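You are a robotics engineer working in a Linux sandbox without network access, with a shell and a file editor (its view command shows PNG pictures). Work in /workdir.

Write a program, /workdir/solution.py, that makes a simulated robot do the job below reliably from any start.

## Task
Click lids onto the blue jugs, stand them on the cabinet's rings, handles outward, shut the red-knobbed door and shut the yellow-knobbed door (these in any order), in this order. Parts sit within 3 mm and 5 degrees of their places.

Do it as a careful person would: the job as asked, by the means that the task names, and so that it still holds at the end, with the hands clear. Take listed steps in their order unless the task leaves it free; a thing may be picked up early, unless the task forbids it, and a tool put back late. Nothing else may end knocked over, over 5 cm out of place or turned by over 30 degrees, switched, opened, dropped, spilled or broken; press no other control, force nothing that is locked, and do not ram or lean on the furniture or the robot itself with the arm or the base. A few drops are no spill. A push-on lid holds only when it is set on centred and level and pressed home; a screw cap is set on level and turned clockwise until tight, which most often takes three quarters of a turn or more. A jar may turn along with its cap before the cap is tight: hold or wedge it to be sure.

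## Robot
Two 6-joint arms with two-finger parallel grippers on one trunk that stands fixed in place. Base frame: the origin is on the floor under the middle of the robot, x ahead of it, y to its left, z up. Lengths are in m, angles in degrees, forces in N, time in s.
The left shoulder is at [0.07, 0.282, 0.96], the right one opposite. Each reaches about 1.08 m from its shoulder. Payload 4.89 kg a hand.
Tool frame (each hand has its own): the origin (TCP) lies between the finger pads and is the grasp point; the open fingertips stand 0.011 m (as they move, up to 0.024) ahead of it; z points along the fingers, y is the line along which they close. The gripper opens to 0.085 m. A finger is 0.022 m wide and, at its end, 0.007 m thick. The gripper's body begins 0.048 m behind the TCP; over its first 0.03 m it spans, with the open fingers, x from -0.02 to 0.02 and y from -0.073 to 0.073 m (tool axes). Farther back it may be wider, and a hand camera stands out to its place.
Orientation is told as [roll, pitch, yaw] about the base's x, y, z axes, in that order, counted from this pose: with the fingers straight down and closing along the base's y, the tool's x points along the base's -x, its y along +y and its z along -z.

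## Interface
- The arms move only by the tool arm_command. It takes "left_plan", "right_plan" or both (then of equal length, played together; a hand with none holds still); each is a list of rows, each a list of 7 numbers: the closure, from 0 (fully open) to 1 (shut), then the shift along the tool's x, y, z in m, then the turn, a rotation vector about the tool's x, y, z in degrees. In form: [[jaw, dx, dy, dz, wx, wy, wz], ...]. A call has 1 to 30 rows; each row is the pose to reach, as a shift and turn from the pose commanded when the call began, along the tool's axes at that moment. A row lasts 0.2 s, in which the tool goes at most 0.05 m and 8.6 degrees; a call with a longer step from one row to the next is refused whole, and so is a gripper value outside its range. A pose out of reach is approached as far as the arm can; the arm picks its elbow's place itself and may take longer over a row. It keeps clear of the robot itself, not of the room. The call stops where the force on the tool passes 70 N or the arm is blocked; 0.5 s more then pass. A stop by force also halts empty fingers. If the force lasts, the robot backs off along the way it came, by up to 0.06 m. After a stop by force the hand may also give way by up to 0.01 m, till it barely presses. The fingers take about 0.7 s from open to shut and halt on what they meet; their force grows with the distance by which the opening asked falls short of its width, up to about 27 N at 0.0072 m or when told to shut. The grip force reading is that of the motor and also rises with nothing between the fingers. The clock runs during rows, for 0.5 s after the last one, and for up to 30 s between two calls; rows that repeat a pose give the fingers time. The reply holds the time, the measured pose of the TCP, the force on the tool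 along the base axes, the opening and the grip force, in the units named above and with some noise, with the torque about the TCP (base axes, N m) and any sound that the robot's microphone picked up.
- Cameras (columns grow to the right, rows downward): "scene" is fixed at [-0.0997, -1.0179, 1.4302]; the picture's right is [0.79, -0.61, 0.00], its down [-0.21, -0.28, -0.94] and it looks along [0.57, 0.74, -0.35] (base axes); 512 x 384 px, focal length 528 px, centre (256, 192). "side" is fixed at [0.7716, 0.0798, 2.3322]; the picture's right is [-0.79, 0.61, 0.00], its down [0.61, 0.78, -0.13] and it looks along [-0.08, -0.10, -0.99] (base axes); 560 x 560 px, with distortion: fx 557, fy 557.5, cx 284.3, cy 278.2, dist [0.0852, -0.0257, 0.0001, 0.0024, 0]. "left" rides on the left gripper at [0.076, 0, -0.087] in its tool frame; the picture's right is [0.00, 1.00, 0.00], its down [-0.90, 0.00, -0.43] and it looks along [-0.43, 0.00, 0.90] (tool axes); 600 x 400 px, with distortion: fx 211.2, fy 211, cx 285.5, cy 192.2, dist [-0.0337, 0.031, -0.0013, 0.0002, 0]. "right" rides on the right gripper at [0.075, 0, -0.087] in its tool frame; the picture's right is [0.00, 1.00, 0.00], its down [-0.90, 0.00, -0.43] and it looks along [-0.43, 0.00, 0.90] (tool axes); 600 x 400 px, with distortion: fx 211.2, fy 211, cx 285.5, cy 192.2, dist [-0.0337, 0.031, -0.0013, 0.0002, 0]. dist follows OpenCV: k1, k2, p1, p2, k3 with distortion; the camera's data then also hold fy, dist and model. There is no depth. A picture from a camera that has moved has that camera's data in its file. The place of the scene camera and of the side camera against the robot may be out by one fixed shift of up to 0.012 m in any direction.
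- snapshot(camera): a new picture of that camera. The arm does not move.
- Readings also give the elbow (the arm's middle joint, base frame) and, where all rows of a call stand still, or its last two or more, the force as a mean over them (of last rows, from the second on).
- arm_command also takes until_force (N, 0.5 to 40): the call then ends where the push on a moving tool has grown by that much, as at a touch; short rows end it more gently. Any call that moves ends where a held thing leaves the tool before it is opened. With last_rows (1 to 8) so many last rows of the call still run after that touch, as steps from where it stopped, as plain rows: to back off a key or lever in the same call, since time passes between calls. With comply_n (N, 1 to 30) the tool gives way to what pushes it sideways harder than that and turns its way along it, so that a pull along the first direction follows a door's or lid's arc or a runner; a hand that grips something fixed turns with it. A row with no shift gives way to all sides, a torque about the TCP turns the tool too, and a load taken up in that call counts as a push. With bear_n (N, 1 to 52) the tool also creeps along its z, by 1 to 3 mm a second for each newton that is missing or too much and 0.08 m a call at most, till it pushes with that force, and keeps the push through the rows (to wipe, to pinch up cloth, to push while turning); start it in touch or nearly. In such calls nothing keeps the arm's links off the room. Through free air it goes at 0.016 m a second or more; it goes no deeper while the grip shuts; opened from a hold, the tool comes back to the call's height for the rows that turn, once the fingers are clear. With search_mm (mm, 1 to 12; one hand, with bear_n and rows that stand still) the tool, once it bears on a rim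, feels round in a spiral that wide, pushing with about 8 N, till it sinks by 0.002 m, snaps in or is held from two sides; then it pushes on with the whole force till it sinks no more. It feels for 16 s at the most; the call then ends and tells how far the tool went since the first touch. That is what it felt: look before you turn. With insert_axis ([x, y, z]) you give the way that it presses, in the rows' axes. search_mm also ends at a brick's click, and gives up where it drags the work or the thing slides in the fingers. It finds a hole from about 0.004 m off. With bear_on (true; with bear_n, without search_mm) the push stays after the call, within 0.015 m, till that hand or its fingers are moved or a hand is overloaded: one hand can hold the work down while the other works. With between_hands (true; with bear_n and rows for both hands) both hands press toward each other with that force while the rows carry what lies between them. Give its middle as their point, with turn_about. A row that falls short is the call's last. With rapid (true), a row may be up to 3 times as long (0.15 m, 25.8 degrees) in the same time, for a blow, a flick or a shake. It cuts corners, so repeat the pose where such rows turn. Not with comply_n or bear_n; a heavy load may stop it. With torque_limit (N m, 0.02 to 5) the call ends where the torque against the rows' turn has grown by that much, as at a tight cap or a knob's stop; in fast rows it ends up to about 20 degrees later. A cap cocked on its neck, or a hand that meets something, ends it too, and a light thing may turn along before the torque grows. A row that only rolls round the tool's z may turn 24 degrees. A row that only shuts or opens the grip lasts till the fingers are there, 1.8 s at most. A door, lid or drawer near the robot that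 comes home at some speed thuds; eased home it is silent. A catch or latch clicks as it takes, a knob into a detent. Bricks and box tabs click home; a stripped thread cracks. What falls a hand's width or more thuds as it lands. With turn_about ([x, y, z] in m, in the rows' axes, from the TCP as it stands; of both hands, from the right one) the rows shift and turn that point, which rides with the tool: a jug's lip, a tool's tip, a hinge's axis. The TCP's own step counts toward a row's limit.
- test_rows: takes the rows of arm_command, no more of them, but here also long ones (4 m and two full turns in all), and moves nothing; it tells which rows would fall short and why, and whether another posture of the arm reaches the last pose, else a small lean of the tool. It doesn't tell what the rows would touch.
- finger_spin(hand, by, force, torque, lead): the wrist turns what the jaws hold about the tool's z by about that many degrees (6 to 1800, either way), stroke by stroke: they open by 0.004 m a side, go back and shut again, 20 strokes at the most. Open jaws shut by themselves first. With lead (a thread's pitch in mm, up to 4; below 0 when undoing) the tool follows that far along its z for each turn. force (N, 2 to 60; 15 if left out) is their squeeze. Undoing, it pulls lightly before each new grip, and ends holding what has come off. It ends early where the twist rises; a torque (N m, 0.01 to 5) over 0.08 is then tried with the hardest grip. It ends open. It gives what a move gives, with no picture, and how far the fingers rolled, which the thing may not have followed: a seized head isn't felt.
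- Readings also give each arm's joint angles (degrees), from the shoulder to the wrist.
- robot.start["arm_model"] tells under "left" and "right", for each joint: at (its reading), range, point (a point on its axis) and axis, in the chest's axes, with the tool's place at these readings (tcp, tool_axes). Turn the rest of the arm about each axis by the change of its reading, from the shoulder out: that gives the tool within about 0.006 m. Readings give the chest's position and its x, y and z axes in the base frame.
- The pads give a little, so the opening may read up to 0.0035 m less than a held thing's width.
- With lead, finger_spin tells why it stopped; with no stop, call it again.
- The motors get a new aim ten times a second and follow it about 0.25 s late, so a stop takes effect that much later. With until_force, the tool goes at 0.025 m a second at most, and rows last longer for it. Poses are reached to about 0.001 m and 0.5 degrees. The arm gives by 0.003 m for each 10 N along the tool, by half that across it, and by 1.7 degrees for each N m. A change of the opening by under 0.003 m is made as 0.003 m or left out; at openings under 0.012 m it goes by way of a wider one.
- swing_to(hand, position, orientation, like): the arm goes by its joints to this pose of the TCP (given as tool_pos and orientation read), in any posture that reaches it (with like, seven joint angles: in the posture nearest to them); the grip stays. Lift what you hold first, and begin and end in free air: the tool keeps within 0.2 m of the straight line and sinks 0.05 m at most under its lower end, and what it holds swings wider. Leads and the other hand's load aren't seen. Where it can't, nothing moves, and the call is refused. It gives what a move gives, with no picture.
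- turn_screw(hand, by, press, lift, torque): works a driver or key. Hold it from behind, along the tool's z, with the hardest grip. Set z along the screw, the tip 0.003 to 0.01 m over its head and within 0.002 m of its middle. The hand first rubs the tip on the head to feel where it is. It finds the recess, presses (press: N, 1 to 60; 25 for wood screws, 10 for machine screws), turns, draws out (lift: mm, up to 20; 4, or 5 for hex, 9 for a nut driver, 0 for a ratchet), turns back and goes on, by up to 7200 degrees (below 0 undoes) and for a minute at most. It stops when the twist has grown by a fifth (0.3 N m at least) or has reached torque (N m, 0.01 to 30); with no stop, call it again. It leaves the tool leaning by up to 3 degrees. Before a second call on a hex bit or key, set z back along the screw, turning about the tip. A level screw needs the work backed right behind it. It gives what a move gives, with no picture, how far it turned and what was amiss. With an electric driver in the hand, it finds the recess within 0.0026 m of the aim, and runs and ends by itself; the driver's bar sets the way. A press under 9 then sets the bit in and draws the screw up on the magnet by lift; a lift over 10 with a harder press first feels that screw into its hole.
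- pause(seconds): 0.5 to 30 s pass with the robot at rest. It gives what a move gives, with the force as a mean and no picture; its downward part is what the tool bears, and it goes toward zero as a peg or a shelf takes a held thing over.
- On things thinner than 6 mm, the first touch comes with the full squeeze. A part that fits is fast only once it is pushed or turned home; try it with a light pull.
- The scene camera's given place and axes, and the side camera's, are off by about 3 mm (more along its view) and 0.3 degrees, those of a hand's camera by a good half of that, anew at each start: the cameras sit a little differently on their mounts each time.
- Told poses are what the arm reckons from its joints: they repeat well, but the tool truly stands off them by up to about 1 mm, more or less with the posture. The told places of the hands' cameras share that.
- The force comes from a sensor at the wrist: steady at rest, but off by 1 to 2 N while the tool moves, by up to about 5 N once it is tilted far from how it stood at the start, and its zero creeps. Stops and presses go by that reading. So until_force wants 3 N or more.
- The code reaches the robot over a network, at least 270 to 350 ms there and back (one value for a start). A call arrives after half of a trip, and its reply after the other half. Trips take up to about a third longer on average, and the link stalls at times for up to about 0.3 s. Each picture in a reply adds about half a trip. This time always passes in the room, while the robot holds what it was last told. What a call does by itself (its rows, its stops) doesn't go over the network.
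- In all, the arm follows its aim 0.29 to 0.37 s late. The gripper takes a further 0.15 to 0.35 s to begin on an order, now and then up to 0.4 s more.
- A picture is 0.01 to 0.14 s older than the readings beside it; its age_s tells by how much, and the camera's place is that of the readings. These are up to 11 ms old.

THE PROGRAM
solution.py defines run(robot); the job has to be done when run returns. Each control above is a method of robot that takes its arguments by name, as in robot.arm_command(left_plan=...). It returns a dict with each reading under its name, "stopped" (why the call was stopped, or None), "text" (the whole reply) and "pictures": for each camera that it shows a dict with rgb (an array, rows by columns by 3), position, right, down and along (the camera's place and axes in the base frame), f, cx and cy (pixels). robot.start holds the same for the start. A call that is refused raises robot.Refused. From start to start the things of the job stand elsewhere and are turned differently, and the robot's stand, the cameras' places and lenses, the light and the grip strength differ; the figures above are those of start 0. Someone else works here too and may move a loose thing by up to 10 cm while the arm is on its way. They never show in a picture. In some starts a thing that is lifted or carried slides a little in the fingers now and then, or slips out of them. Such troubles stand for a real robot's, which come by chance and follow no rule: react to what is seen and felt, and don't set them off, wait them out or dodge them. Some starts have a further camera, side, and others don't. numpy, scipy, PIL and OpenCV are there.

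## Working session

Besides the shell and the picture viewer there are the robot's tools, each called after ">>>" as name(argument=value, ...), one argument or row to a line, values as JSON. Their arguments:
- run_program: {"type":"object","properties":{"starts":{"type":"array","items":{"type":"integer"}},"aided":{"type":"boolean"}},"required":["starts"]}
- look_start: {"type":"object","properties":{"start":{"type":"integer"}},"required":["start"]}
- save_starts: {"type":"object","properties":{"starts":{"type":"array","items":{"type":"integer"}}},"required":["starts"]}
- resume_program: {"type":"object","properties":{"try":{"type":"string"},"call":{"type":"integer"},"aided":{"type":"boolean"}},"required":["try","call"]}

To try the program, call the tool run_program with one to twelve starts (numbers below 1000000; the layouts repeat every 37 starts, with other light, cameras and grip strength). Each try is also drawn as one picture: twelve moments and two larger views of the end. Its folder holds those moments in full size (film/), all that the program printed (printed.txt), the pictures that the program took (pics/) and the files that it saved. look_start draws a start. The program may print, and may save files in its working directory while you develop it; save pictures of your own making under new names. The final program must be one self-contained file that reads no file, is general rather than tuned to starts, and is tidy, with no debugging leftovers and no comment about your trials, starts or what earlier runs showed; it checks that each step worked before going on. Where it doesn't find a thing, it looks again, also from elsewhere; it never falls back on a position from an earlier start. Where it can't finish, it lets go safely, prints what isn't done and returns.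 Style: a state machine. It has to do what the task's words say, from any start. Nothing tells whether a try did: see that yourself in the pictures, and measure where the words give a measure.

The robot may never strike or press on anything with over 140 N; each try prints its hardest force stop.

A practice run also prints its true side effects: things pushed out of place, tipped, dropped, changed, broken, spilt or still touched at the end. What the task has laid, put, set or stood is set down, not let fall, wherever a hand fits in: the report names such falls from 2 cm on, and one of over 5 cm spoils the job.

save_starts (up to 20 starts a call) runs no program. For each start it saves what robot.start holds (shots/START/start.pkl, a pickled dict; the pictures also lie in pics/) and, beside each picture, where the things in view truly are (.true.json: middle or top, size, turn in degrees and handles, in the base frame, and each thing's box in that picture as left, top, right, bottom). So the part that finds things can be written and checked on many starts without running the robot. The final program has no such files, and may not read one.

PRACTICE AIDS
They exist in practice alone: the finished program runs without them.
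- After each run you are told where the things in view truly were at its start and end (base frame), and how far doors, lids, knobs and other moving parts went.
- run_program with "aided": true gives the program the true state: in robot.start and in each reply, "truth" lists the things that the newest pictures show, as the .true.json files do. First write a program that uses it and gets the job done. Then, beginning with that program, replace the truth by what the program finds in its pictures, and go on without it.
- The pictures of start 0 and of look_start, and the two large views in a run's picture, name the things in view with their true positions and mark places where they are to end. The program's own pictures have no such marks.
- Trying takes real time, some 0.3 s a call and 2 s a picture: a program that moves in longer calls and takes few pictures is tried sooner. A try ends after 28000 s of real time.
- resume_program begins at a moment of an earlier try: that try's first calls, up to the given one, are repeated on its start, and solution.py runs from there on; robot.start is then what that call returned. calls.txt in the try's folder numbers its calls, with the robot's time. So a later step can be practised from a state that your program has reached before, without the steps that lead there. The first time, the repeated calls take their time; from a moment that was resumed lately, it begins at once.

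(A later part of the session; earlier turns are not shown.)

```bash
cd /workdir/dev; cat p1_geometry.py p2_world.py
```

```text
"""Clicks lids onto the blue jugs, stands them on the cabinet's rings with the handles outward
and shuts both doors.

A state machine (Job) drives the work. Things are found by fitting their known shapes to the
pictures of the hand cameras; every move is planned against a model of the scene.
Poses are 4 x 4 matrices in the base frame; lengths are in m, angles in degrees.
"""
import itertools
from collections import Counter
from dataclasses import dataclass, field, replace

import cv2
import numpy as np
from scipy import ndimage
from scipy.spatial.transform import Rotation

# ---------------------------------------------------------------------------- shapes of the things

# Jug frame: origin in the middle of the foot, z up the axis, x toward the handle.
JUG_HEIGHT = 0.147
JUG_FOOT_RADIUS = 0.0355
JUG_RIM_RADIUS = 0.0453
# The ways it lies: its middle's height, its axis' rise and its handle's turn from straight down.
LYING_WAYS = {'left': (0.0405, 3.8, 66.0), 'right': (0.0405, 3.8, -66.0), 'on handle': (0.083, 10.0, 0.0)}
HANDLE_WIDTH = 0.023
HANDLE_THICKNESS = 0.009
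# Along the handle: the distance from the axis, the height, the thickness and the width.
HANDLE = np.array([[0.0460, 0.1386, 0.0092, 0.0239], [0.0720, 0.1353, 0.0100, 0.0226],
                   [0.0788, 0.1280, 0.0094, 0.0224], [0.0810, 0.1200, 0.0090, 0.0222],
                   [0.0815, 0.1000, 0.0086, 0.0205], [0.0813, 0.0818, 0.0082, 0.0189],
                   [0.0784, 0.0603, 0.0068, 0.0162], [0.0764, 0.0463, 0.0061, 0.0134]])

# Lid frame: origin in the middle of the plug's end, z up, x along the tab.
LID_RADIUS = 0.0443
LID_PLUG_RADIUS = 0.0425
LID_FLANGE = 0.0245
LID_HEIGHT = 0.046
LID_SEAT = 0.128
TAB_LENGTH = 0.032
TAB_WIDTH = 0.012

# Cabinet frame: origin on the board midway between the hinges, x to the right, y into the cabinet.
CABINET_HALF_WIDTH = 0.1835
CABINET_DEPTH = 0.157
CABINET_HEIGHT = 0.255
CABINET_WALL = 0.0115
CABINET_FLOOR = 0.0095
RING_RADIUS = 0.041
RING_SPOTS = np.array([[-0.1125, 0.095], [0.0, 0.095], [0.1125, 0.095]])
DOOR_WIDTH = 0.183
DOOR_THICKNESS = 0.013
DOOR_STOP = 120.0
DOOR_SIDE = {'red': -1, 'yellow': 1}
KNOB = (0.1676, 0.0276, 0.150)
KNOB_RADIUS = 0.012
BOARD_X, BOARD_Y, BOARD_THICKNESS = 0.43, (-0.186, 0.174), 0.012
TABLE_EDGE = -0.21

X, Y, Z = np.eye(3)

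# ---------------------------------------------------------------------------------------- poses


def shift(x=0.0, y=0.0, z=0.0):
    pose = np.eye(4)
    pose[:3, 3] = x, y, z
    return pose


def turn(axis, degrees):
    pose = np.eye(4)
    pose[:3, :3] = Rotation.from_rotvec(np.multiply(axis, degrees), degrees=True).as_matrix()
    return pose


def nudge(values):
    """The pose given by a shift (m) and a rotation vector (rad)."""
    pose = shift(*values[:3])
    pose[:3, :3] = Rotation.from_rotvec(values[3:]).as_matrix()
    return pose


inverse = np.linalg.inv
FINGERS_DOWN = np.diag([-1.0, 1.0, -1.0, 1.0])


def hand_pose(point, heading=0.0, lean=0.0, roll=0.0):
    """The tool at a point, its fingers leaning from straight down toward a heading."""
    return shift(*point) @ turn(Z, heading) @ turn(Y, -lean) @ FINGERS_DOWN @ turn(Z, roll)


def apply(pose, points):
    return np.asarray(points, float) @ np.swapaxes(pose[..., :3, :3], -1, -2) + (
        pose[..., None, :3, 3] if pose.ndim > 2 else pose[:3, 3])


def unit(vectors):
    return vectors / np.maximum(np.linalg.norm(vectors, axis=-1, keepdims=True), 1e-12)


def wrap(degrees):
    return (degrees + 180.0) % 360.0 - 180.0


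def heading_of(vector):
    return np.degrees(np.arctan2(vector[1], vector[0]))


def tilt_of(pose):
    return np.degrees(np.arccos(np.clip(pose[2, 2], -1.0, 1.0)))


def gap(a, b):
    """The distance and the angle between two poses."""
    cosine = (np.sum(a[..., :3, :3] * b[..., :3, :3], axis=(-1, -2)) - 1.0) / 2.0
    return (np.linalg.norm(a[..., :3, 3] - b[..., :3, 3], axis=-1),
            np.degrees(np.arccos(np.clip(cosine, -1.0, 1.0))))


def along(a, b, parts):
    """The poses at these parts of the straight way from a to b."""
    parts = np.asarray(parts)[:, None]
    swing = Rotation.from_matrix(a[:3, :3].T @ b[:3, :3]).as_rotvec()
    poses = np.tile(np.eye(4), (len(parts), 1, 1))
    poses[:, :3, :3] = a[:3, :3] @ Rotation.from_rotvec(parts * swing).as_matrix()
    poses[:, :3, 3] = a[:3, 3] + parts * (b[:3, 3] - a[:3, 3])
    return poses


def between(a, b, step, step_angle):
    """Evenly spaced poses on the straight way from a to b, without a and with b."""
    distance, angle = gap(a, b)
    count = int(max(1, np.ceil(distance / step), np.ceil(angle / step_angle)))
    return along(a, b, np.arange(1, count + 1) / count)


def circle(radius, height, count=48):
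    angle = np.arange(count) * 2.0 * np.pi / count
    return np.stack([radius * np.cos(angle), radius * np.sin(angle), np.full(count, height)], 1)


def beads(a, b, radius, count):
    """A row of spheres (x, y, z, radius) from a to b."""
    return np.c_[np.linspace(a, b, count), np.full(count, radius)]


def moved(pose, spheres):
    return np.c_[apply(pose, spheres[:, :3]), spheres[:, 3]]


def jug_radius(height):
    return np.interp(height, [0.0, 0.12, JUG_HEIGHT], [JUG_FOOT_RADIUS, 0.043, JUG_RIM_RADIUS])


def standing(x, y, z, heading):
    return shift(x, y, z) @ turn(Z, heading)


def lying(x, y, z, heading, way):
    """A jug on its side on a top at height z, its middle over x, y and its mouth toward the heading."""
    height, rise, roll = LYING_WAYS[way]
    return standing(x, y, z + height, heading) @ turn(Y, 90.0 - rise) @ standing(0.0, 0.0, -JUG_HEIGHT / 2, roll)
# ------------------------------------------------------------------------------ the scene's model


@dataclass(eq=False)
class Solid:
    """A box with half sizes, grown by a radius in its own x and y."""
    pose: np.ndarray
    half: tuple
    radius: float = 0.0
    support: bool = False

    def distance(self, points):
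        pose = self.pose.astype(np.float32)
        out = np.abs((points - pose[:3, 3]) @ pose[:3, :3]) - np.float32(self.half)
        x, y, z = out[..., 0], out[..., 1], out[..., 2]
        flat = (np.hypot(np.maximum(x, 0), np.maximum(y, 0))
                + np.minimum(np.maximum(x, y), 0) - np.float32(self.radius))
        return np.hypot(np.maximum(flat, 0), np.maximum(z, 0)) + np.minimum(np.maximum(flat, z), 0)


def box(frame, x, y, z, support=False):
    low, high = np.sort(np.array([x, y, z], float), axis=1).T
    return Solid(frame @ shift(*(low + high) / 2), tuple((high - low) / 2), 0.0, support)


def drum(frame, radius, low, high):
    return Solid(frame @ shift(z=(low + high) / 2), (0.0, 0.0, (high - low) / 2), radius)


def rod(a, b, radius):
    frame = shift(*a)
    frame[:3, :3] = Rotation.align_vectors([b - a], [Z])[0].as_matrix()
    return drum(frame, radius, -radius, np.linalg.norm(b - a) + radius)


@dataclass(eq=False)
class Lid:
    pose: np.ndarray
    failures: Counter = field(default_factory=Counter)  # by hand and kind of grasp
    left: list = field(default_factory=list)  # the poses that it was taken from
    missed: bool = False  # a close look did not find it at its pose

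    @property
    def middle(self):
        return apply(self.pose, [0.0, 0.0, LID_FLANGE])

    def turn_tab(self, degrees):
        self.pose = self.pose @ turn(Z, degrees)

    def solids(self):
        return [drum(self.pose, LID_RADIUS, 0.0, 0.029),
                box(self.pose, (-TAB_LENGTH / 2, TAB_LENGTH / 2), (-TAB_WIDTH / 2, TAB_WIDTH / 2),
                    (0.029, LID_HEIGHT))]

    def spheres(self):
        return np.c_[np.r_[circle(0.032, 0.012, 12), [[0.0, 0.0, 0.012]]], np.full(13, 0.0125)]


@dataclass(eq=False)
class Jug:
    pose: np.ndarray
    tab: float = None  # the turn of its lid's tab from the handle; None without a lid
    clicked: bool = False
    placed: bool = False
    failures: Counter = field(default_factory=Counter)
    left: list = field(default_factory=list)
    missed: bool = False

    @property
    def upright(self):
        return tilt_of(self.pose) < 30.0

    @property
    def lidded(self):
        return self.tab is not None

    @property
    def middle(self):
        return apply(self.pose, [0.0, 0.0, JUG_HEIGHT / 2])

    def turn_tab(self, degrees):
        self.tab += degrees

    def seat(self):
        """The pose of its lid in its own frame."""
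        return standing(0.0, 0.0, LID_SEAT, self.tab or 0.0)

    def solids(self):
        half = HANDLE_WIDTH / 2
        parts = [drum(self.pose, jug_radius(0.07), 0.0, 0.07),
                 drum(self.pose, JUG_RIM_RADIUS + 0.001, 0.07, JUG_HEIGHT),
                 box(self.pose, (0.04, 0.084), (-half, half), (0.13, 0.145)),
                 box(self.pose, (0.072, 0.087), (-half, half), (0.045, 0.13))]
        return parts + (Lid(self.pose @ self.seat()).solids() if self.lidded else [])

    def spheres(self):
        parts = [[[0.0, 0.0, h, jug_radius(h)] for h in (0.037, 0.06, 0.083, 0.104)],
                 np.c_[circle(0.024, 0.012, 8), np.full(8, 0.012)],
                 np.c_[circle(0.032, 0.136, 10), np.full(10, 0.015)],
                 [[r, 0.0, h, 0.011] for r, h in HANDLE[1:, :2]]]
        if self.lidded:
            parts.append([[0.0, 0.0, LID_SEAT + 0.03, 0.02]])
        return np.concatenate(parts)


@dataclass
class Scene:
    cabinet: np.ndarray = None
    doors: dict = field(default_factory=lambda: dict.fromkeys(DOOR_SIDE, DOOR_STOP))
    jugs: list = field(default_factory=list)
    lids: list = field(default_factory=list)
    surveyed: bool = True

    def local(self, points):
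        return apply(inverse(self.cabinet), points)

    def door_frame(self, colour, angle=None):
        """Origin at the hinge's foot, x along the door, y out of its outer face (mirrored for one door)."""
        side = DOOR_SIDE[colour]
        angle = self.doors[colour] if angle is None else angle
        return (self.cabinet @ shift(side * CABINET_HALF_WIDTH) @ turn(Z, side * angle)
                @ np.diag([-side, -1.0, 1.0, 1.0]))

    def door_solids(self, colour, angle=None):
        frame = self.door_frame(colour, angle)
        along, out, up = KNOB
        return [box(frame, (0.0, DOOR_WIDTH), (0.0, DOOR_THICKNESS), (0.0, CABINET_HEIGHT)),
                box(frame, (along - 0.013, along + 0.013), (0.0, out + 0.008), (up - 0.013, up + 0.013))]

    def ring(self, index):
        """The pose of a jug that stands on a ring with its handle outward."""
        return self.cabinet @ standing(*RING_SPOTS[index], CABINET_FLOOR, -90.0)

    def nearest_ring(self, jug):
        return min(map(self.ring, range(len(RING_SPOTS))), key=lambda ring: gap(ring, jug.pose)[0])

    def free_rings(self, jug):
        """The numbers of the rings that no other jug stands on."""
        return [index for index in range(len(RING_SPOTS))
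                if all(gap(self.ring(index), other.pose)[0] > 0.05 for other in self.jugs if other is not jug)]

    def inside(self, points):
        x, y, _ = np.moveaxis(self.local(points), -1, 0)
        return (abs(x) < CABINET_HALF_WIDTH) & (0.0 < y) & (y < CABINET_DEPTH)

    def top_under(self, points, radius=0.0):
        """The height of what a thing with a foot of that radius stands on at each point."""
        x, y, _ = np.moveaxis(self.local(points), -1, 0)
        on_board = (abs(x) < BOARD_X + radius) & (BOARD_Y[0] - radius < y) & (y < BOARD_Y[1] + radius)
        return self.cabinet[2, 3] + self.inside(points) * CABINET_FLOOR - ~on_board * BOARD_THICKNESS

    def rests(self, thing):
        """Whether a thing's pose has it down on a top."""
        spheres = moved(thing.pose, thing.spheres())
        return (spheres[:, 2] - spheres[:, 3] - self.top_under(spheres[:, :3])).min() < 0.008

    def steady(self, jug):
        """Whether a jug stands well away from the board's edge, so that it can be pressed on."""
        tops = self.top_under(apply(jug.pose, circle(0.02, 0.0, 8)))
        return jug.upright and tilt_of(jug.pose) < 3.0 and np.ptp(tops) == 0.0

    def walls(self):
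        frame, wide, inner = self.cabinet, CABINET_HALF_WIDTH, CABINET_HALF_WIDTH - CABINET_WALL
        depth, height = (0.0, CABINET_DEPTH), (0.0, CABINET_HEIGHT)
        return [box(frame, (-wide, -inner), depth, height), box(frame, (inner, wide), depth, height),
                box(frame, (-wide, wide), (CABINET_DEPTH - 0.008, CABINET_DEPTH), height)]

    def screens(self, without=()):
        """What may hide a thing from a camera."""
        rail = box(self.cabinet, (-CABINET_HALF_WIDTH, CABINET_HALF_WIDTH), (0.0, CABINET_WALL),
                   (CABINET_HEIGHT - 0.013, CABINET_HEIGHT))
        doors = [self.door_solids(colour)[0] for colour in DOOR_SIDE if colour not in without]
        things = [solid for thing in self.jugs + self.lids if thing not in without for solid in thing.solids()[:2]]
        return self.walls() + [rail] + doors + things

    def furniture(self):
        """The cabinet, what it stands on, and the parts of the room that the arms keep out of."""
        frame, wide, table = self.cabinet, CABINET_HALF_WIDTH, -BOARD_THICKNESS
        return self.walls() + [
            box(frame, (-wide, wide), (0.0, CABINET_DEPTH), (CABINET_HEIGHT - 0.013, CABINET_HEIGHT)),
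            box(frame, (-wide, wide), (0.0, CABINET_DEPTH), (-0.1, CABINET_FLOOR), support=True),
            box(frame, (-BOARD_X, BOARD_X), BOARD_Y, (-0.1, 0.0), support=True),
            box(frame, (-BOARD_X, BOARD_X), (BOARD_Y[1] - 0.01, BOARD_Y[1]), (0.0, 0.012), support=True),
            box(frame, (-1.5, 1.5), (TABLE_EDGE, 1.0), (-0.7, table), support=True),
            box(frame, (-0.45, 1.5), (0.27, 1.0), (table, 0.22)),
            box(frame, (-1.5, -0.45), (0.29, 1.0), (table, 0.03)),
            box(frame, (0.60, 1.5), (-1.5, TABLE_EDGE), (-0.7, 1.5))]

    def solids(self, without=()):
        if self.cabinet is None:
            return [box(np.eye(4), (0.3, 2.0), (-2.0, 2.0), (0.0, 1.02))]
        solids = self.furniture()
        if not self.surveyed:
            solids.append(box(self.cabinet, (-1.0, 1.0), (TABLE_EDGE, 0.3), (0.0, LID_SEAT + LID_HEIGHT)))
        for colour in DOOR_SIDE:
            if colour not in without:
                solids += self.door_solids(colour)
        for thing in self.jugs + self.lids:
            if thing not in without:
                solids += thing.solids()
        return solids


def clearance_of(points, radii, solids):
    """For each set of spheres, the least distance to the solids (cut off at 0.06 m)."""
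    points, radii = points.astype(np.float32), radii.astype(np.float32)
    least = np.full(len(points), 0.06, np.float32)
    if not points.size:
        return least
    middle = (points.min(axis=1) + points.max(axis=1)) / 2
    extent = (np.linalg.norm(points - middle[:, None], axis=2) + radii).max(axis=1)
    for solid in solids:
        near = np.flatnonzero(solid.distance(middle) - extent < least)
        if near.size:
            least[near] = np.minimum(least[near], (solid.distance(points[near]) - radii).min(axis=1))
    return least


# ------------------------------------------------------------------------------ the robot's model

FULL_OPENING = 0.085


def tip_reach(opening):
    """How far the fingertips stand ahead of the TCP."""
    return np.sqrt(0.0571 ** 2 - (opening / 2 - 0.005) ** 2) - 0.0325


def finger_spheres(opening):
    half, tip = opening / 2, tip_reach(opening)
    elbow = np.interp(opening, [0.0, 0.045, FULL_OPENING], [0.056, 0.061, 0.063]), tip - 0.096
    knuckle = half + 0.024, tip - 0.052
    one = np.concatenate([
        [[x, half + 0.0055, tip - back, 0.0058] for x in (-0.0055, 0.0055) for back in (0.005, 0.017, 0.03)],
        [[0.0, half + 0.012, tip - 0.042, 0.012]],
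        *[beads((x, *knuckle), (x, *elbow), 0.009, 4) for x in (-0.009, 0.009)]])
    return np.r_[one, one * [1, -1, 1, 1]]


HAND_SPHERES = np.concatenate([
    beads((0, -0.02, -0.07), (0, 0.02, -0.07), 0.024, 3),
    beads((0, 0, -0.105), (0, 0, -0.205), 0.042, 5),
    beads((0.083, 0, -0.101), (0.05, 0, -0.118), 0.02, 2),
    [[-0.043, y, z, 0.017] for y in (-0.01, 0.01) for z in (-0.096, -0.112)]])


class Kinematics:
    """Closed-form inverse kinematics of one arm, with the elbow up and the wrist not flipped."""

    def __init__(self, model, chest):
        points = apply(chest, model['point'])
        across = unit(chest[:3, :3] @ model['axis'][1])
        self.sign = np.sign(model['axis'][0][2])
        self.base = points[0]

        def flat(vector):
            return np.linalg.norm(vector - (vector @ across) * across)

        tcp, fingers = apply(chest, model['tcp']), chest[:3, :3] @ model['tool_axes'][2]
        link = unit(chest[:3, :3] @ model['axis'][5])
        self.upper, self.fore = flat(points[3] - points[1]), flat(points[4] - points[3])
        self.link = abs((tcp - points[4]) @ link)
        self.tool = (tcp - points[5]) @ fingers
        self.offset = (points[5] - self.base) @ across
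        self.limits = np.delete(np.array(model['range']), 2, axis=0) + [6.0, -6.0]
        self.limits[2, 0] = 14.0
        self.limits[4] = 22.0, 158.0

    def solve(self, poses):
        """Joint angles, whether they are allowed, and the arm's corner points for each pose."""
        fingers = poses[:, :3, 2]
        wrist = poses[:, :3, 3] - self.tool * fingers - self.base
        out = np.hypot(wrist[:, 0], wrist[:, 1])
        swing = np.arctan2(wrist[:, 1], wrist[:, 0]) - np.arcsin(np.clip(self.offset / out, -1, 1))
        ahead = np.stack([np.cos(swing), np.sin(swing), 0 * swing], 1)
        across = np.cross(Z, ahead)
        link = unit(np.cross(fingers, across))
        joint = wrist - self.link * link
        reach, height = np.sum(joint * ahead, 1), joint[:, 2]
        cosine = (reach ** 2 + height ** 2 - self.upper ** 2 - self.fore ** 2) / (2 * self.upper * self.fore)
        elbow = np.arccos(np.clip(cosine, -1, 1))
        shoulder = np.arctan2(reach, height) - np.arctan2(self.fore * np.sin(elbow),
                                                          self.upper + self.fore * np.cos(elbow))

        def about(axis, a, b):
            return np.arctan2(np.sum(np.cross(a, b) * axis, 1), np.sum(a * b, 1))

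        angles = np.degrees(np.stack([
            self.sign * swing, shoulder, elbow,
            shoulder + elbow - np.arctan2(np.sum(link * ahead, 1), link[:, 2]) + np.pi / 2,
            np.pi / 2 - self.sign * about(link, np.cross(across, link), fingers),
            self.sign * about(fingers, -link, poses[:, :3, 0])], 1))
        angles[:, 3] = wrap(angles[:, 3] - 100.0) + 100.0
        allowed = np.all((angles > self.limits[:, 0]) & (angles < self.limits[:, 1]), 1) & (out > 0.19)
        bend = self.upper * (np.sin(shoulder)[:, None] * ahead + np.cos(shoulder)[:, None] * Z)
        inward = self.offset * across
        corners = self.base + np.stack([inward, bend + inward, bend, joint - 1.1 * inward,
                                        joint - 0.02 * link, wrist + 0.02 * link], 1)
        return angles, allowed, corners

    @staticmethod
    def spheres(corners):
        """The middles and radii of spheres round the upper arm, the forearm and the wrist."""
        rows = [(0, 1, 0.062, 6), (2, 3, 0.052, 8), (3, 4, 0.048, 4), (4, 5, 0.048, 4)]
        points = [np.linspace(corners[:, a], corners[:, b], count, axis=1) for a, b, _, count in rows]
        return np.concatenate(points, 1), np.concatenate([np.full(n, r) for _, _, r, n in rows])

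    def solids(self, pose):
        corners = self.solve(pose[None])[2][0]
        return [rod(corners[a], corners[a + 1], 0.065) for a in range(5)] + [
            drum(pose, 0.1, -self.tool - 0.06, 0.03)]


def trunk_solids(chest, arms):
    return [box(chest, (-0.1, 0.155), (-0.55, 0.55), (-0.22, -0.155)), drum(chest, 0.07, -1.0, 1.0)] + [
        drum(shift(*arm.base), 0.075, -0.17, 0.08) for arm in arms]


class Space:
    """Where one arm, with its fingers' opening and its load, can go among solids."""

    MARGIN = 0.022

    def __init__(self, kinematics, solids, trunk, opening, load=None):
        self.kinematics, self.solids, self.trunk = kinematics, solids, trunk
        self.fingers = finger_spheres(opening)
        self.load = np.zeros((0, 4)) if load is None else load

    def clearance(self, poses, touching=False):
        """The room left at each pose, -1 where it is out of reach. With touching, the load and
        the fingers may come down to what supports things."""
        _, allowed, corners = self.kinematics.solve(poses)
        room = np.full(len(poses), -1.0)
        poses, corners = poses[allowed], corners[allowed]
        arm, arm_radii = self.kinematics.spheres(corners)
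        solids = self.solids + self.trunk
        upright = [solid for solid in solids if not solid.support]
        hand = apply(poses, HAND_SPHERES[:, :3])
        load = apply(poses, self.load[:, :3])
        parts = [clearance_of(arm[:, :6], arm_radii[:6], self.solids),
                 clearance_of(arm[:, 6:], arm_radii[6:], solids),
                 clearance_of(hand, HAND_SPHERES[:, 3], solids),
                 clearance_of(apply(poses, self.fingers[:, :3]), self.fingers[:, 3],
                              upright if touching else solids),
                 clearance_of(load, self.load[:, 3], upright if touching else solids)]
        ends = np.concatenate([hand, load[:, :4]], 1)
        radii = np.r_[HAND_SPHERES[:, 3], self.load[:4, 3]]
        own = np.linalg.norm(ends[:, :, None] - arm[:, None, :13], axis=3) - radii[:, None] - arm_radii[:13]
        room[allowed] = np.min(parts + [own.min(axis=(1, 2), initial=1.0)], axis=0)
        return room

    def line_room(self, a, b, touching=False):
        """The poses on the straight way from a to b and the room at each; -1 where a joint would jump."""
        poses = np.concatenate([a[None], between(a, b, 0.012, 3.0)])
        angles, allowed, _ = self.kinematics.solve(poses)
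        if not allowed[1:].all() or np.abs(np.diff(angles, axis=0)).max() > 15.0:
            return poses, np.full(len(poses), -1.0)
        return poses, self.clearance(poses, touching)

    def route(self, start, goal, turn_weight=0.002):
        """Way points to the goal, with two corners at most and room to spare; None if there are none."""
        ends = np.array([start, goal])
        end_room = self.clearance(ends)
        if end_room[1] < 0.0:
            return None

        def free(a, b):
            poses, room = self.line_room(a, b)
            distance, angle = gap(poses[:, None], ends[None])
            needed = (end_room - 0.002 + 0.1 * (distance + 0.001 * angle)).min(axis=1)
            return bool(np.all(room[1:] >= np.clip(needed[1:], -0.01, self.MARGIN)))

        def length(a, b):
            distance, angle = gap(a, b)
            return np.hypot(distance, turn_weight * angle)

        if free(start, goal):
            return [goal]
        nodes = self.corners(start, goal)
        first, last = length(nodes, start), length(nodes, goal)
        cost = first[:, None] + length(nodes[:, None], nodes[None]) + last[None] + 0.05
        cost[np.diag_indices(len(nodes))] -= 0.05
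        cost[gap(nodes[:, None], nodes[None])[1] > 170.0] = np.inf
        leaves, arrives = {}, {}
        for _ in range(1500):
            i, j = np.unravel_index(np.argmin(cost), cost.shape) if cost.size else (None, None)
            if i is None or not np.isfinite(cost[i, j]):
                break
            if i not in leaves:
                leaves[i] = free(start, nodes[i])
            if leaves[i] and j not in arrives:
                arrives[j] = free(nodes[j], goal)
            if not leaves[i]:
                cost[i] = np.inf
            elif not arrives[j]:
                cost[:, j] = np.inf
            elif i == j or free(nodes[i], nodes[j]):
                return [nodes[i], goal] if i == j else [nodes[i], nodes[j], goal]
            else:
                cost[i, j] = np.inf
        return None

    def corners(self, start, goal, count=260):
        """Free poses to route through; they keep the load as level as it is at one of the ends."""
        rng = np.random.default_rng(0)
        nodes = []
        for end in (start, goal):
            inward = unit((self.kinematics.base - end[:3, 3]) * [1, 1, 0])
            for up, back in itertools.product((0.0, 0.05, 0.1, 0.16, 0.23, 0.3), (0.0, 0.08, 0.16)):
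                nodes += [shift(*(up * Z + back * inward)) @ end, shift(z=up) @ end @ shift(z=-back - 0.05)]
        low = np.minimum(start[:3, 3], goal[:3, 3]) - [0.25, 0.25, 0.0]
        high = np.maximum(start[:3, 3], goal[:3, 3]) + [0.12, 0.2, 0.3]
        for _ in range(4 * count):
            end = (start, goal)[rng.integers(2)]
            if not len(self.load) and rng.random() < 0.3:
                end = FINGERS_DOWN
            node = turn(Z, rng.choice([0.0, rng.normal(0.0, 40.0), rng.uniform(-180.0, 180.0)])) @ end
            node[:3, 3] = rng.uniform(low, high)
            nodes.append(node)
        nodes = np.array(nodes)
        return nodes[self.clearance(nodes) > self.MARGIN][:count]
```

```bash
cd /workdir/dev; cat p3_plans.py
```

```text
# ---------------------------------------------------------------------------- grasps and transfers


@dataclass(eq=False)
class Grasp:
    kind: str
    tool: np.ndarray  # the tool's pose in the thing's frame
    opening: float  # of the fingers on their way in and out
    width: float  # of what they close on
    cost: float


def tab_grasps(seat=np.eye(4)):
    grasps = []
    for heading, lean in itertools.product((0, 180), (0, 15, -15, 28, -28, 40)):
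        sine, cosine = np.sin(np.radians(lean)), np.cos(np.radians(lean))
        height = 0.030 + 0.011 * abs(sine) + tip_reach(TAB_WIDTH) * cosine
        tool = seat @ turn(Z, heading) @ hand_pose((-0.017 * sine, 0.0, height), 0.0, lean)
        grasps.append(Grasp('tab', tool, 0.04, TAB_WIDTH, (lean / 40) ** 2 + 0.2 * (lean < 0)))
    return grasps


def handle_grasps():
    """Pinches of the handle's two edges at its bend, where the jug can't swing between the pads."""
    return [Grasp('shelve' if lean > 50 else 'handle',
                  hand_pose((0.074, 0.0, 0.133), 180.0, lean, roll) @ shift(z=-0.001 - 0.003 * (lean < 50)),
                  0.042, HANDLE_WIDTH, abs(lean - 65) / 30 if lean > 50 else 0.4)
            for lean, roll in [(65, 0), (55, 0), (73, 0), (40, 0), (25, 0), (10, 0), (25, 180), (10, 180)]]


def rim_grasps():
    grasps = []
    for azimuth, way, lean in itertools.product((60, 90, 120, 150, 210, 240, 270, 300), (90, -90),
                                                (0, 15, -15, 30, -30, 45, -45)):
        depth = 0.010 / np.cos(np.radians(lean)) + 0.0055 * abs(np.tan(np.radians(lean)))
        tool = (turn(Z, azimuth) @ hand_pose((0.0435, 0.0, JUG_HEIGHT - 0.009), way, lean)
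                @ shift(z=depth - tip_reach(0.0)))
        grasps.append(Grasp('rim', tool, 0.03, 0.002, 0.8 + (lean / 45) ** 2 / 2 + 0.4 * (120 < azimuth < 240)))
    return grasps


def flat_grasps():
    """Pinches of the handle's inner and outer face, from beside the jug."""
    grasps = []
    for side, roll, lean in itertools.product((1, -1), (0, 180), (135, 120, 105, 90, 75, 60, 45, 35)):
        sine, cosine = np.sin(np.radians(lean)), abs(np.cos(np.radians(lean)))
        tool = hand_pose((0.0815, -side * 0.006, 0.092), side * -90.0, lean, roll)
        tool = tool @ shift(z=-tip_reach(HANDLE_THICKNESS) - 0.0077 * cosine / sine)
        grasps.append(Grasp('flat', tool, 0.032, HANDLE_THICKNESS, 0.9 + abs(lean - 60) / 150))
    return grasps


def body_grasps():
    """Grips across the body of a lying jug, near its foot."""
    return [Grasp('body', turn(Z, azimuth) @ hand_pose((0.0, 0.0, 0.035), 180.0, 90.0, roll) @ shift(z=-0.001),
                  FULL_OPENING, 2 * jug_radius(0.035), 2.0)
            for azimuth in (90, 114, 135, 180, 225, 246, 270) for roll in (0, 180)]


def grasps_of(thing):
    if isinstance(thing, Lid):
        return tab_grasps()
    grasps = flat_grasps() + (handle_grasps() if thing.upright else body_grasps())
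    if not thing.lidded:
        return grasps + rim_grasps()
    return grasps + (tab_grasps(thing.seat()) if thing.upright else [])


@dataclass(eq=False)
class Transfer:
    """One pick and place; with onto, that of a lid to that jug."""
    hand: object
    thing: object
    grasp: Grasp
    target: np.ndarray
    cost: float
    onto: Jug = None


class Planner:
    """Chooses the hand, the grasp and the place for each move of a thing."""

    LEAST_ROOM = 0.003
    WAY_IN = 0.06
    LIFT = 0.03
    SEAT_LIFT = 0.045
    SHELF_LIFT = 0.02
    SHELF_WAY = 0.165
    VIEW_RAY = 12.0  # from the fingers' direction to the middle of the camera's free view
    DOOR_PUSH = (0.15, DOOR_THICKNESS + 0.014, CABINET_HEIGHT - 0.018)

    def __init__(self, scene, hands, trunk):
        self.scene, self.hands, self.trunk = scene, hands, trunk

    def space(self, hand, opening, load=None, without=(), parked=True):
        """The free space of a hand; the other one counts as parked or as where it is."""
        other = next(h for h in self.hands if h is not hand)
        solids = self.scene.solids(without) + other.kinematics.solids(other.park if parked else other.pose)
        return Space(hand.kinematics, solids, self.trunk, opening, load)

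    def way_out(self, pose):
        """The poses that a thing passes on its straight ways up from where it rests."""
        if pose[2, 3] > self.scene.cabinet[2, 3] + 0.1:
            return [shift(z=self.SEAT_LIFT) @ pose]
        if not self.scene.inside(pose[:3, 3]):
            return [shift(z=self.LIFT) @ pose]
        raised = shift(z=self.SHELF_LIFT) @ pose
        return [raised, shift(*-self.SHELF_WAY * self.scene.cabinet[:3, 1]) @ raised]

    def prices(self, hand, thing, grasps, poses, without=()):
        """For each pose and grasp, the cost of taking or leaving the thing there; inf if it can't be done."""
        poses = np.reshape(poses, (-1, 4, 4))
        clear = np.reshape([self.way_out(pose)[-1] for pose in poses], (-1, 4, 4))
        tools = np.reshape([grasp.tool for grasp in grasps], (-1, 4, 4))
        held = poses[:, None] @ tools
        room = np.full(held.shape[:2], 0.06)
        for opening in {grasp.opening for grasp in grasps}:
            space = self.space(hand, opening, without=(thing, *without))
            for passed in (held, clear[:, None] @ tools, held @ shift(z=-self.WAY_IN),
                           held @ shift(z=-self.WAY_IN / 2)):
                left = (room > self.LEAST_ROOM) & [grasp.opening == opening for grasp in grasps]
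                room[left] = np.minimum(room[left], space.clearance(passed[left], touching=True))
        angles = hand.kinematics.solve(held.reshape(-1, 4, 4))[0].reshape(*room.shape, 6)
        strain = np.maximum(35.0 - angles[..., 2], 0.0) / 30 + np.maximum(abs(angles[..., 5]) - 150, 0.0) / 20
        own = [grasp.cost / 2 + 0.4 * thing.failures[hand, grasp.kind] for grasp in grasps]
        return np.where(room > self.LEAST_ROOM, own + strain + np.maximum(0.025 - room, 0.0) * 50, np.inf)

    def spots(self, thing, upright=True):
        """Free poses on the board and on the table to leave a thing in, and what each costs."""
        scene = self.scene
        if upright:
            places = ([(x, -0.085, 0.0) for x in RING_SPOTS[:, 0]]
                      + [(s * x, y, 0.3) for s in (1, -1) for x in (0.3, 0.37, 0.49, 0.56)
                         for y in (-0.125, -0.06, 0.01, 0.08)])
            turns = [(heading,) for heading in range(-180, 180, 30)]
            feet = circle(JUG_FOOT_RADIUS + 0.012, 0.0, 8)
        else:
            places = [(s * x, y, 0.3) for s in (1, -1) for x in (0.32, 0.55, 0.62) for y in (-0.08, 0.0, 0.08)]
            turns = list(itertools.product(range(-180, 180, 30), ('left', 'right')))
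            feet = [(r, 0.0, h) for r in (0.0, 0.095) for h in (-0.01, JUG_HEIGHT + 0.01)]
        poses, costs = [], []
        for (x, y, cost), turned in itertools.product(places, turns):
            top = scene.top_under(apply(scene.cabinet, (x, y, 0.0)))
            pose = scene.cabinet @ (standing if upright else lying)(x, y, top - scene.cabinet[2, 3], *turned)
            corners = apply(pose, feet)
            if np.all(scene.top_under(corners) == top) and scene.local(corners)[:, 1].min() > TABLE_EDGE + 0.02:
                poses.append(pose)
                costs.append(cost)
        poses, spheres = np.array(poses), thing.spheres()
        solids = [solid for solid in scene.solids((thing,)) + self.trunk if not solid.support]
        room = clearance_of(apply(poses, spheres[:, :3]), spheres[:, 3], solids)
        costs = np.array(costs) + (0.06 - room) * 10
        good = room > Space.MARGIN
        for pose in [thing.pose, *thing.left]:
            distance, angle = gap(poses, pose)
            good &= (distance > 0.03) | (angle > 20.0)
        return poses[good], costs[good]

    def transfers(self, thing, poses, rest):
        """The transfers that take a thing to one of the poses, given what each pose costs afterward."""
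        poses, rest = poses[np.isfinite(rest)], rest[np.isfinite(rest)]
        distance, angle = gap(poses, thing.pose)
        moves = []
        for hand in self.hands if len(poses) else ():
            grasps = grasps_of(thing)
            taking = self.prices(hand, thing, grasps, thing.pose)[0]
            grasps = [grasp for grasp, price in zip(grasps, taking) if price < np.inf]
            total = self.prices(hand, thing, grasps, poses) + taking[taking < np.inf]
            total += (rest + 1.0 + 2.0 * distance + angle / 600)[:, None]
            moves += [Transfer(hand, thing, grasps[k], poses[i], total[i, k])
                      for i, k in zip(*np.nonzero(total < np.inf))]
        return moves

    def onward_costs(self, jug, poses, goals, rest, grasps):
        """For each pose, what it costs to take the jug from there to the best of the goals."""
        goals, rest = goals[np.isfinite(rest)], rest[np.isfinite(rest)]
        costs = np.full(len(poses), np.inf)
        ways = 1.0 + 2.0 * gap(poses[:, None], goals[None])[0] + rest
        for hand in self.hands if len(goals) else ():
            taking = self.prices(hand, jug, grasps, poses)
            for k in np.flatnonzero(np.isfinite(taking).any(axis=0)):
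                leaving = self.prices(hand, jug, grasps[k:k + 1], goals)[:, 0]
                costs = np.minimum(costs, taking[:, k] + (ways + leaving).min(axis=1))
        return costs

    def routable(self, move):
        """Whether the hand gets from its park to the thing, and with it to the target."""
        hand, thing, grasp = move.hand, move.thing, move.grasp
        loaded = self.space(hand, grasp.width, moved(inverse(grasp.tool), thing.spheres()), (thing,))
        start, end = (self.way_out(pose)[-1] @ grasp.tool for pose in (thing.pose, move.target))
        return loaded.route(start, end) is not None and self.space(hand, grasp.opening).route(
            hand.park, thing.pose @ grasp.tool @ shift(z=-self.WAY_IN)) is not None

    def best(self, moves, sequel=None):
        """The cheapest move that can be routed and, with a sequel, after which that finds a next move."""
        misses = Counter()
        for move in sorted(moves, key=lambda move: move.cost):
            grasp, target = (move.hand, move.thing, move.grasp), move.target.tobytes()
            if misses[grasp] >= 2 or misses[target] or sum(misses.values()) >= 20:
                continue
            if not self.routable(move):
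                misses[grasp] += 1
                continue
            before, move.thing.pose = move.thing.pose, move.target
            leads_on = sequel is None or sequel() is not None
            move.thing.pose = before
            if leads_on:
                return move
            misses[target] += 2
        return None

    def lid_transfers(self, jug, place):
        """The transfers of a loose lid onto a jug whose foot is at that place."""
        seats = np.array([standing(*place + LID_SEAT * Z, heading) for heading in range(-180, 180, 20)])
        moves, grasps = [], tab_grasps()
        for hand in self.hands:
            seating = self.prices(hand, Lid(np.eye(4)), grasps, seats, (jug,))
            for lid in self.scene.lids if np.isfinite(seating).any() else ():
                distance, angle = gap(seats, lid.pose)
                total = (seating + self.prices(hand, lid, grasps, lid.pose)[0]
                         + (2.0 * distance + angle / 600 + jug.failures[hand, 'seat'])[:, None])
                moves += [Transfer(hand, lid, grasps[k], seats[i], total[i, k], jug)
                          for i, k in zip(*np.nonzero(total < np.inf))]
        return moves

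    def lid_move(self, jugs):
        """A lid's transfer onto one of the jugs, chosen so that the other lids suit the other jugs."""
        lids, worst = self.scene.lids, 5.0
        moves = [move for jug in jugs if self.scene.steady(jug) for move in self.lid_transfers(jug, jug.pose[:3, 3])]
        pairs = {(jug, lid): min([m.cost for m in moves if m.onto is jug and m.thing is lid] + [worst])
                 for jug in jugs for lid in lids}
        for move in moves:
            others = [jug for jug in jugs if jug is not move.onto]
            move.cost = 1.1 * move.cost + min(
                sum(pairs[pair] for pair in zip(others, order))
                for order in itertools.permutations(lid for lid in lids if lid is not move.thing))
        return self.best(moves)

    def standing_move(self, jug):
        """The first transfer toward standing a jug where one of the lids can go on it."""
        poses, costs = self.spots(jug)
        places, place_of = np.unique(poses[:, :3, 3].round(4), axis=0, return_inverse=True)
        seating = [min([move.cost for move in self.lid_transfers(jug, place)] + [np.inf]) for place in places]
        rest = costs + np.array(seating)[place_of.ravel()] / 2
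        move = self.best(self.transfers(jug, poses, rest),
                         lambda: self.best(self.lid_transfers(jug, jug.pose[:3, 3])))
        if move is None:
            onward = self.onward_costs(jug, poses, poses, rest, handle_grasps() + rim_grasps()[::5])
            move = self.best(self.transfers(jug, poses, costs + onward))
        return move or self.turning_move(jug, poses, costs)

    def turning_move(self, jug, goals, rest):
        """A transfer that lays a lying jug down so that it can be stood up at one of the goals."""
        if jug.upright:
            return None
        poses, costs = self.spots(jug, upright=False)
        onward = self.onward_costs(jug, poses, goals, rest, flat_grasps())
        return self.best(self.transfers(jug, poses, costs + onward))

    def shelving_move(self, jug):
        """The first transfer toward standing a jug on one of the free rings."""
        rings = self.scene.free_rings(jug)
        goals = np.reshape([self.scene.ring(index) for index in rings], (-1, 4, 4))
        goal_costs = np.array([0.5 * (index == 1) for index in rings])

        def direct():
            return self.best([move for move in self.transfers(jug, goals, goal_costs) if move.grasp.kind == 'shelve'])

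        move = direct()
        if move is None:
            poses, costs = self.spots(jug)
            shelving = [grasp for grasp in handle_grasps() if grasp.kind == 'shelve']
            rest = costs + self.onward_costs(jug, poses, goals, goal_costs, shelving)
            move = self.best(self.transfers(jug, poses, rest), direct)
        if move is None:
            onward = self.onward_costs(jug, poses, poses, rest, handle_grasps() + tab_grasps(jug.seat()))
            move = self.best(self.transfers(jug, poses, costs + onward)) or self.turning_move(jug, poses, costs)
        return move

    def clearing_move(self, things):
        """A transfer that takes one of the things to a roomier place, out of the others' way."""
        return self.best([move for thing in things for move in self.transfers(thing, *self.spots(thing))])

    def next_move(self):
        """The next transfer of the job, lids first; None if there is none that can be done."""
        scene = self.scene
        loose = sorted((jug for jug in scene.jugs if not jug.placed),
                       key=lambda jug: (not jug.upright, not scene.inside(jug.middle), abs(scene.local(jug.middle)[0])))
        bare = [jug for jug in loose if not jug.lidded]
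        if bare and scene.lids:
            moves = itertools.chain([self.lid_move(bare)], map(self.standing_move, bare))
        else:
            moves = (self.shelving_move(jug) for jug in loose if jug.clicked)
        return next(filter(None, moves), None) or self.clearing_move(loose + scene.lids)

    def refuge(self, hand, grasp):
        """A transfer that leaves the load of a hand at the nearest free place; None if there is none."""
        thing = hand.load
        choices = [(thing.left[-1][None], [0.0]), self.spots(thing)]
        if isinstance(thing, Jug):
            poses, costs = self.spots(thing, upright=False)
            choices.append((poses, costs + 3.0))
        poses, costs = (np.concatenate(column) for column in zip(*choices))
        distance, angle = gap(poses, thing.pose)
        costs = costs + self.prices(hand, thing, [grasp], poses)[:, 0] + 4.0 * distance + angle / 200
        for index in np.argsort(costs)[:8]:
            if costs[index] < np.inf and self.route(hand, hand.holding(self.way_out(poses[index])[-1])):
                return Transfer(hand, thing, grasp, poses[index], costs[index])
        return None

    def present_space(self, hand):
        """The free space of a hand as it is now, with its load."""
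        if hand.load is None:
            return self.space(hand, hand.width, parked=False)
        return self.space(hand, hand.width, moved(hand.held, hand.load.spheres()), (hand.load,), parked=False)

    def route(self, hand, goal):
        """Way points from where a hand is to the goal; None if there are none."""
        space = self.present_space(hand)
        way = space.route(hand.aim, goal)
        if way is None and hand.load is None:
            legs = space.route(hand.park, goal), space.route(hand.aim, hand.park)
            way = legs[1] + legs[0] if all(legs) else None
        return way

    def way_back(self, hand):
        """The end of the short straight move that best frees a hand; None where it is free."""
        space, pose = self.present_space(hand), hand.aim
        if space.clearance(pose[None])[0] > 0.015:
            return None
        ways = [-pose[:3, 2], Z, unit(Z - pose[:3, 2]), -self.scene.cabinet[:3, 1],
                unit(hand.kinematics.base - pose[:3, 3])]
        ends = [shift(*0.05 * way) @ pose for way in ways]
        rooms = [space.line_room(pose, end)[1] for end in ends]
        return ends[np.argmax([3.0 * room.min() + room.mean() for room in rooms])]

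    def viewpoints(self, hand, points, distance, tilt, heading=None, near=None, without=()):
        """Tool poses from which the camera sees the points from about that distance, tilt (from
        straight down) and heading, the best first."""
        ray = turn(Y, -self.VIEW_RAY)[:3, 2]
        choices = np.array(list(itertools.product(range(-180, 180, 15), range(0, 71, 14), (1.0, 1.3))))
        poses = np.array([hand_pose(points.mean(axis=0), way, slant - self.VIEW_RAY)
                          @ shift(*-hand.eye - farther * distance * ray) for way, slant, farther in choices])
        ways, slants, farther = choices.T
        away, angle = gap(poses, hand.park if near is None else near)
        costs = abs(slants - tilt) / 50 + 2.0 * farther + 0.5 * away
        costs += angle / 400 if heading is None else abs(wrap(ways - heading)) / 80
        free = np.flatnonzero(self.space(hand, hand.opening).clearance(poses) > Space.MARGIN)
        screens = self.scene.screens(without)
        costs[free] += [5.0 * hidden(apply(pose, hand.eye), points, screens).mean() for pose in poses[free]]
        return poses[free[np.argsort(costs[free])]]

    def past_load(self, view, points):
        """Tool poses near the present one from which the camera sees the points past its load, the best first."""
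        hand = view.hand
        steps = np.concatenate([circle(radius, height, 12) for radius, height in ((0.06, 0.02), (0.085, 0.03))])
        poses = np.array([shift(*step) @ hand.aim for step in steps])
        poses = poses[self.present_space(hand).clearance(poses) > 0.015]
        merits = []
        for pose in poses:
            seen = apply(view.tool @ inverse(pose), points)
            ray = unit(seen.mean(axis=0) - view.camera[:3, 3])
            merits.append(view.sees(seen, hand.load.solids()).mean() - ray[2])
        return poses[np.argsort(np.negative(merits))]

    def door_sweeps(self, colour):
        """Hands with the poses in which their shut fingers push a door round to its frame, the best first."""
        scene = self.scene
        angles = np.linspace(scene.doors[colour] + 12.0, 0.0, 25)
        spots = [apply(scene.door_frame(colour, angle), self.DOOR_PUSH) for angle in angles]
        body = np.r_[HAND_SPHERES, finger_spheres(0.0)[7:15]]
        sweeps = []
        for hand in self.hands:
            space = self.space(hand, 0.0, without=(colour,))
            for heading, lean in itertools.product(range(-180, 180, 15), (0, 15, 30)):
                poses = np.array([hand_pose(spot, heading, lean) @ shift(z=-0.017) for spot in spots])
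                joints = hand.kinematics.solve(poses)[0]
                room = space.clearance(poses).min()
                if room > 0.005 and abs(np.diff(joints, axis=0)).max() < 15.0:
                    room = min(room, *(clearance_of(apply(pose[None], body[:, :3]), body[:, 3],
                                                    scene.door_solids(colour, angle))[0]
                                       for pose, angle in zip(poses[::4], angles[::4])))
                    sweeps.append((lean / 30 + max(0.02 - room, 0.0) * 100 + max(35.0 - joints[:, 2].min(), 0.0) / 20
                                   + abs(joints[:, 5]).max() / 300, hand, poses))
        return [sweep[1:] for sweep in sorted(sweeps, key=lambda sweep: sweep[0])]
```

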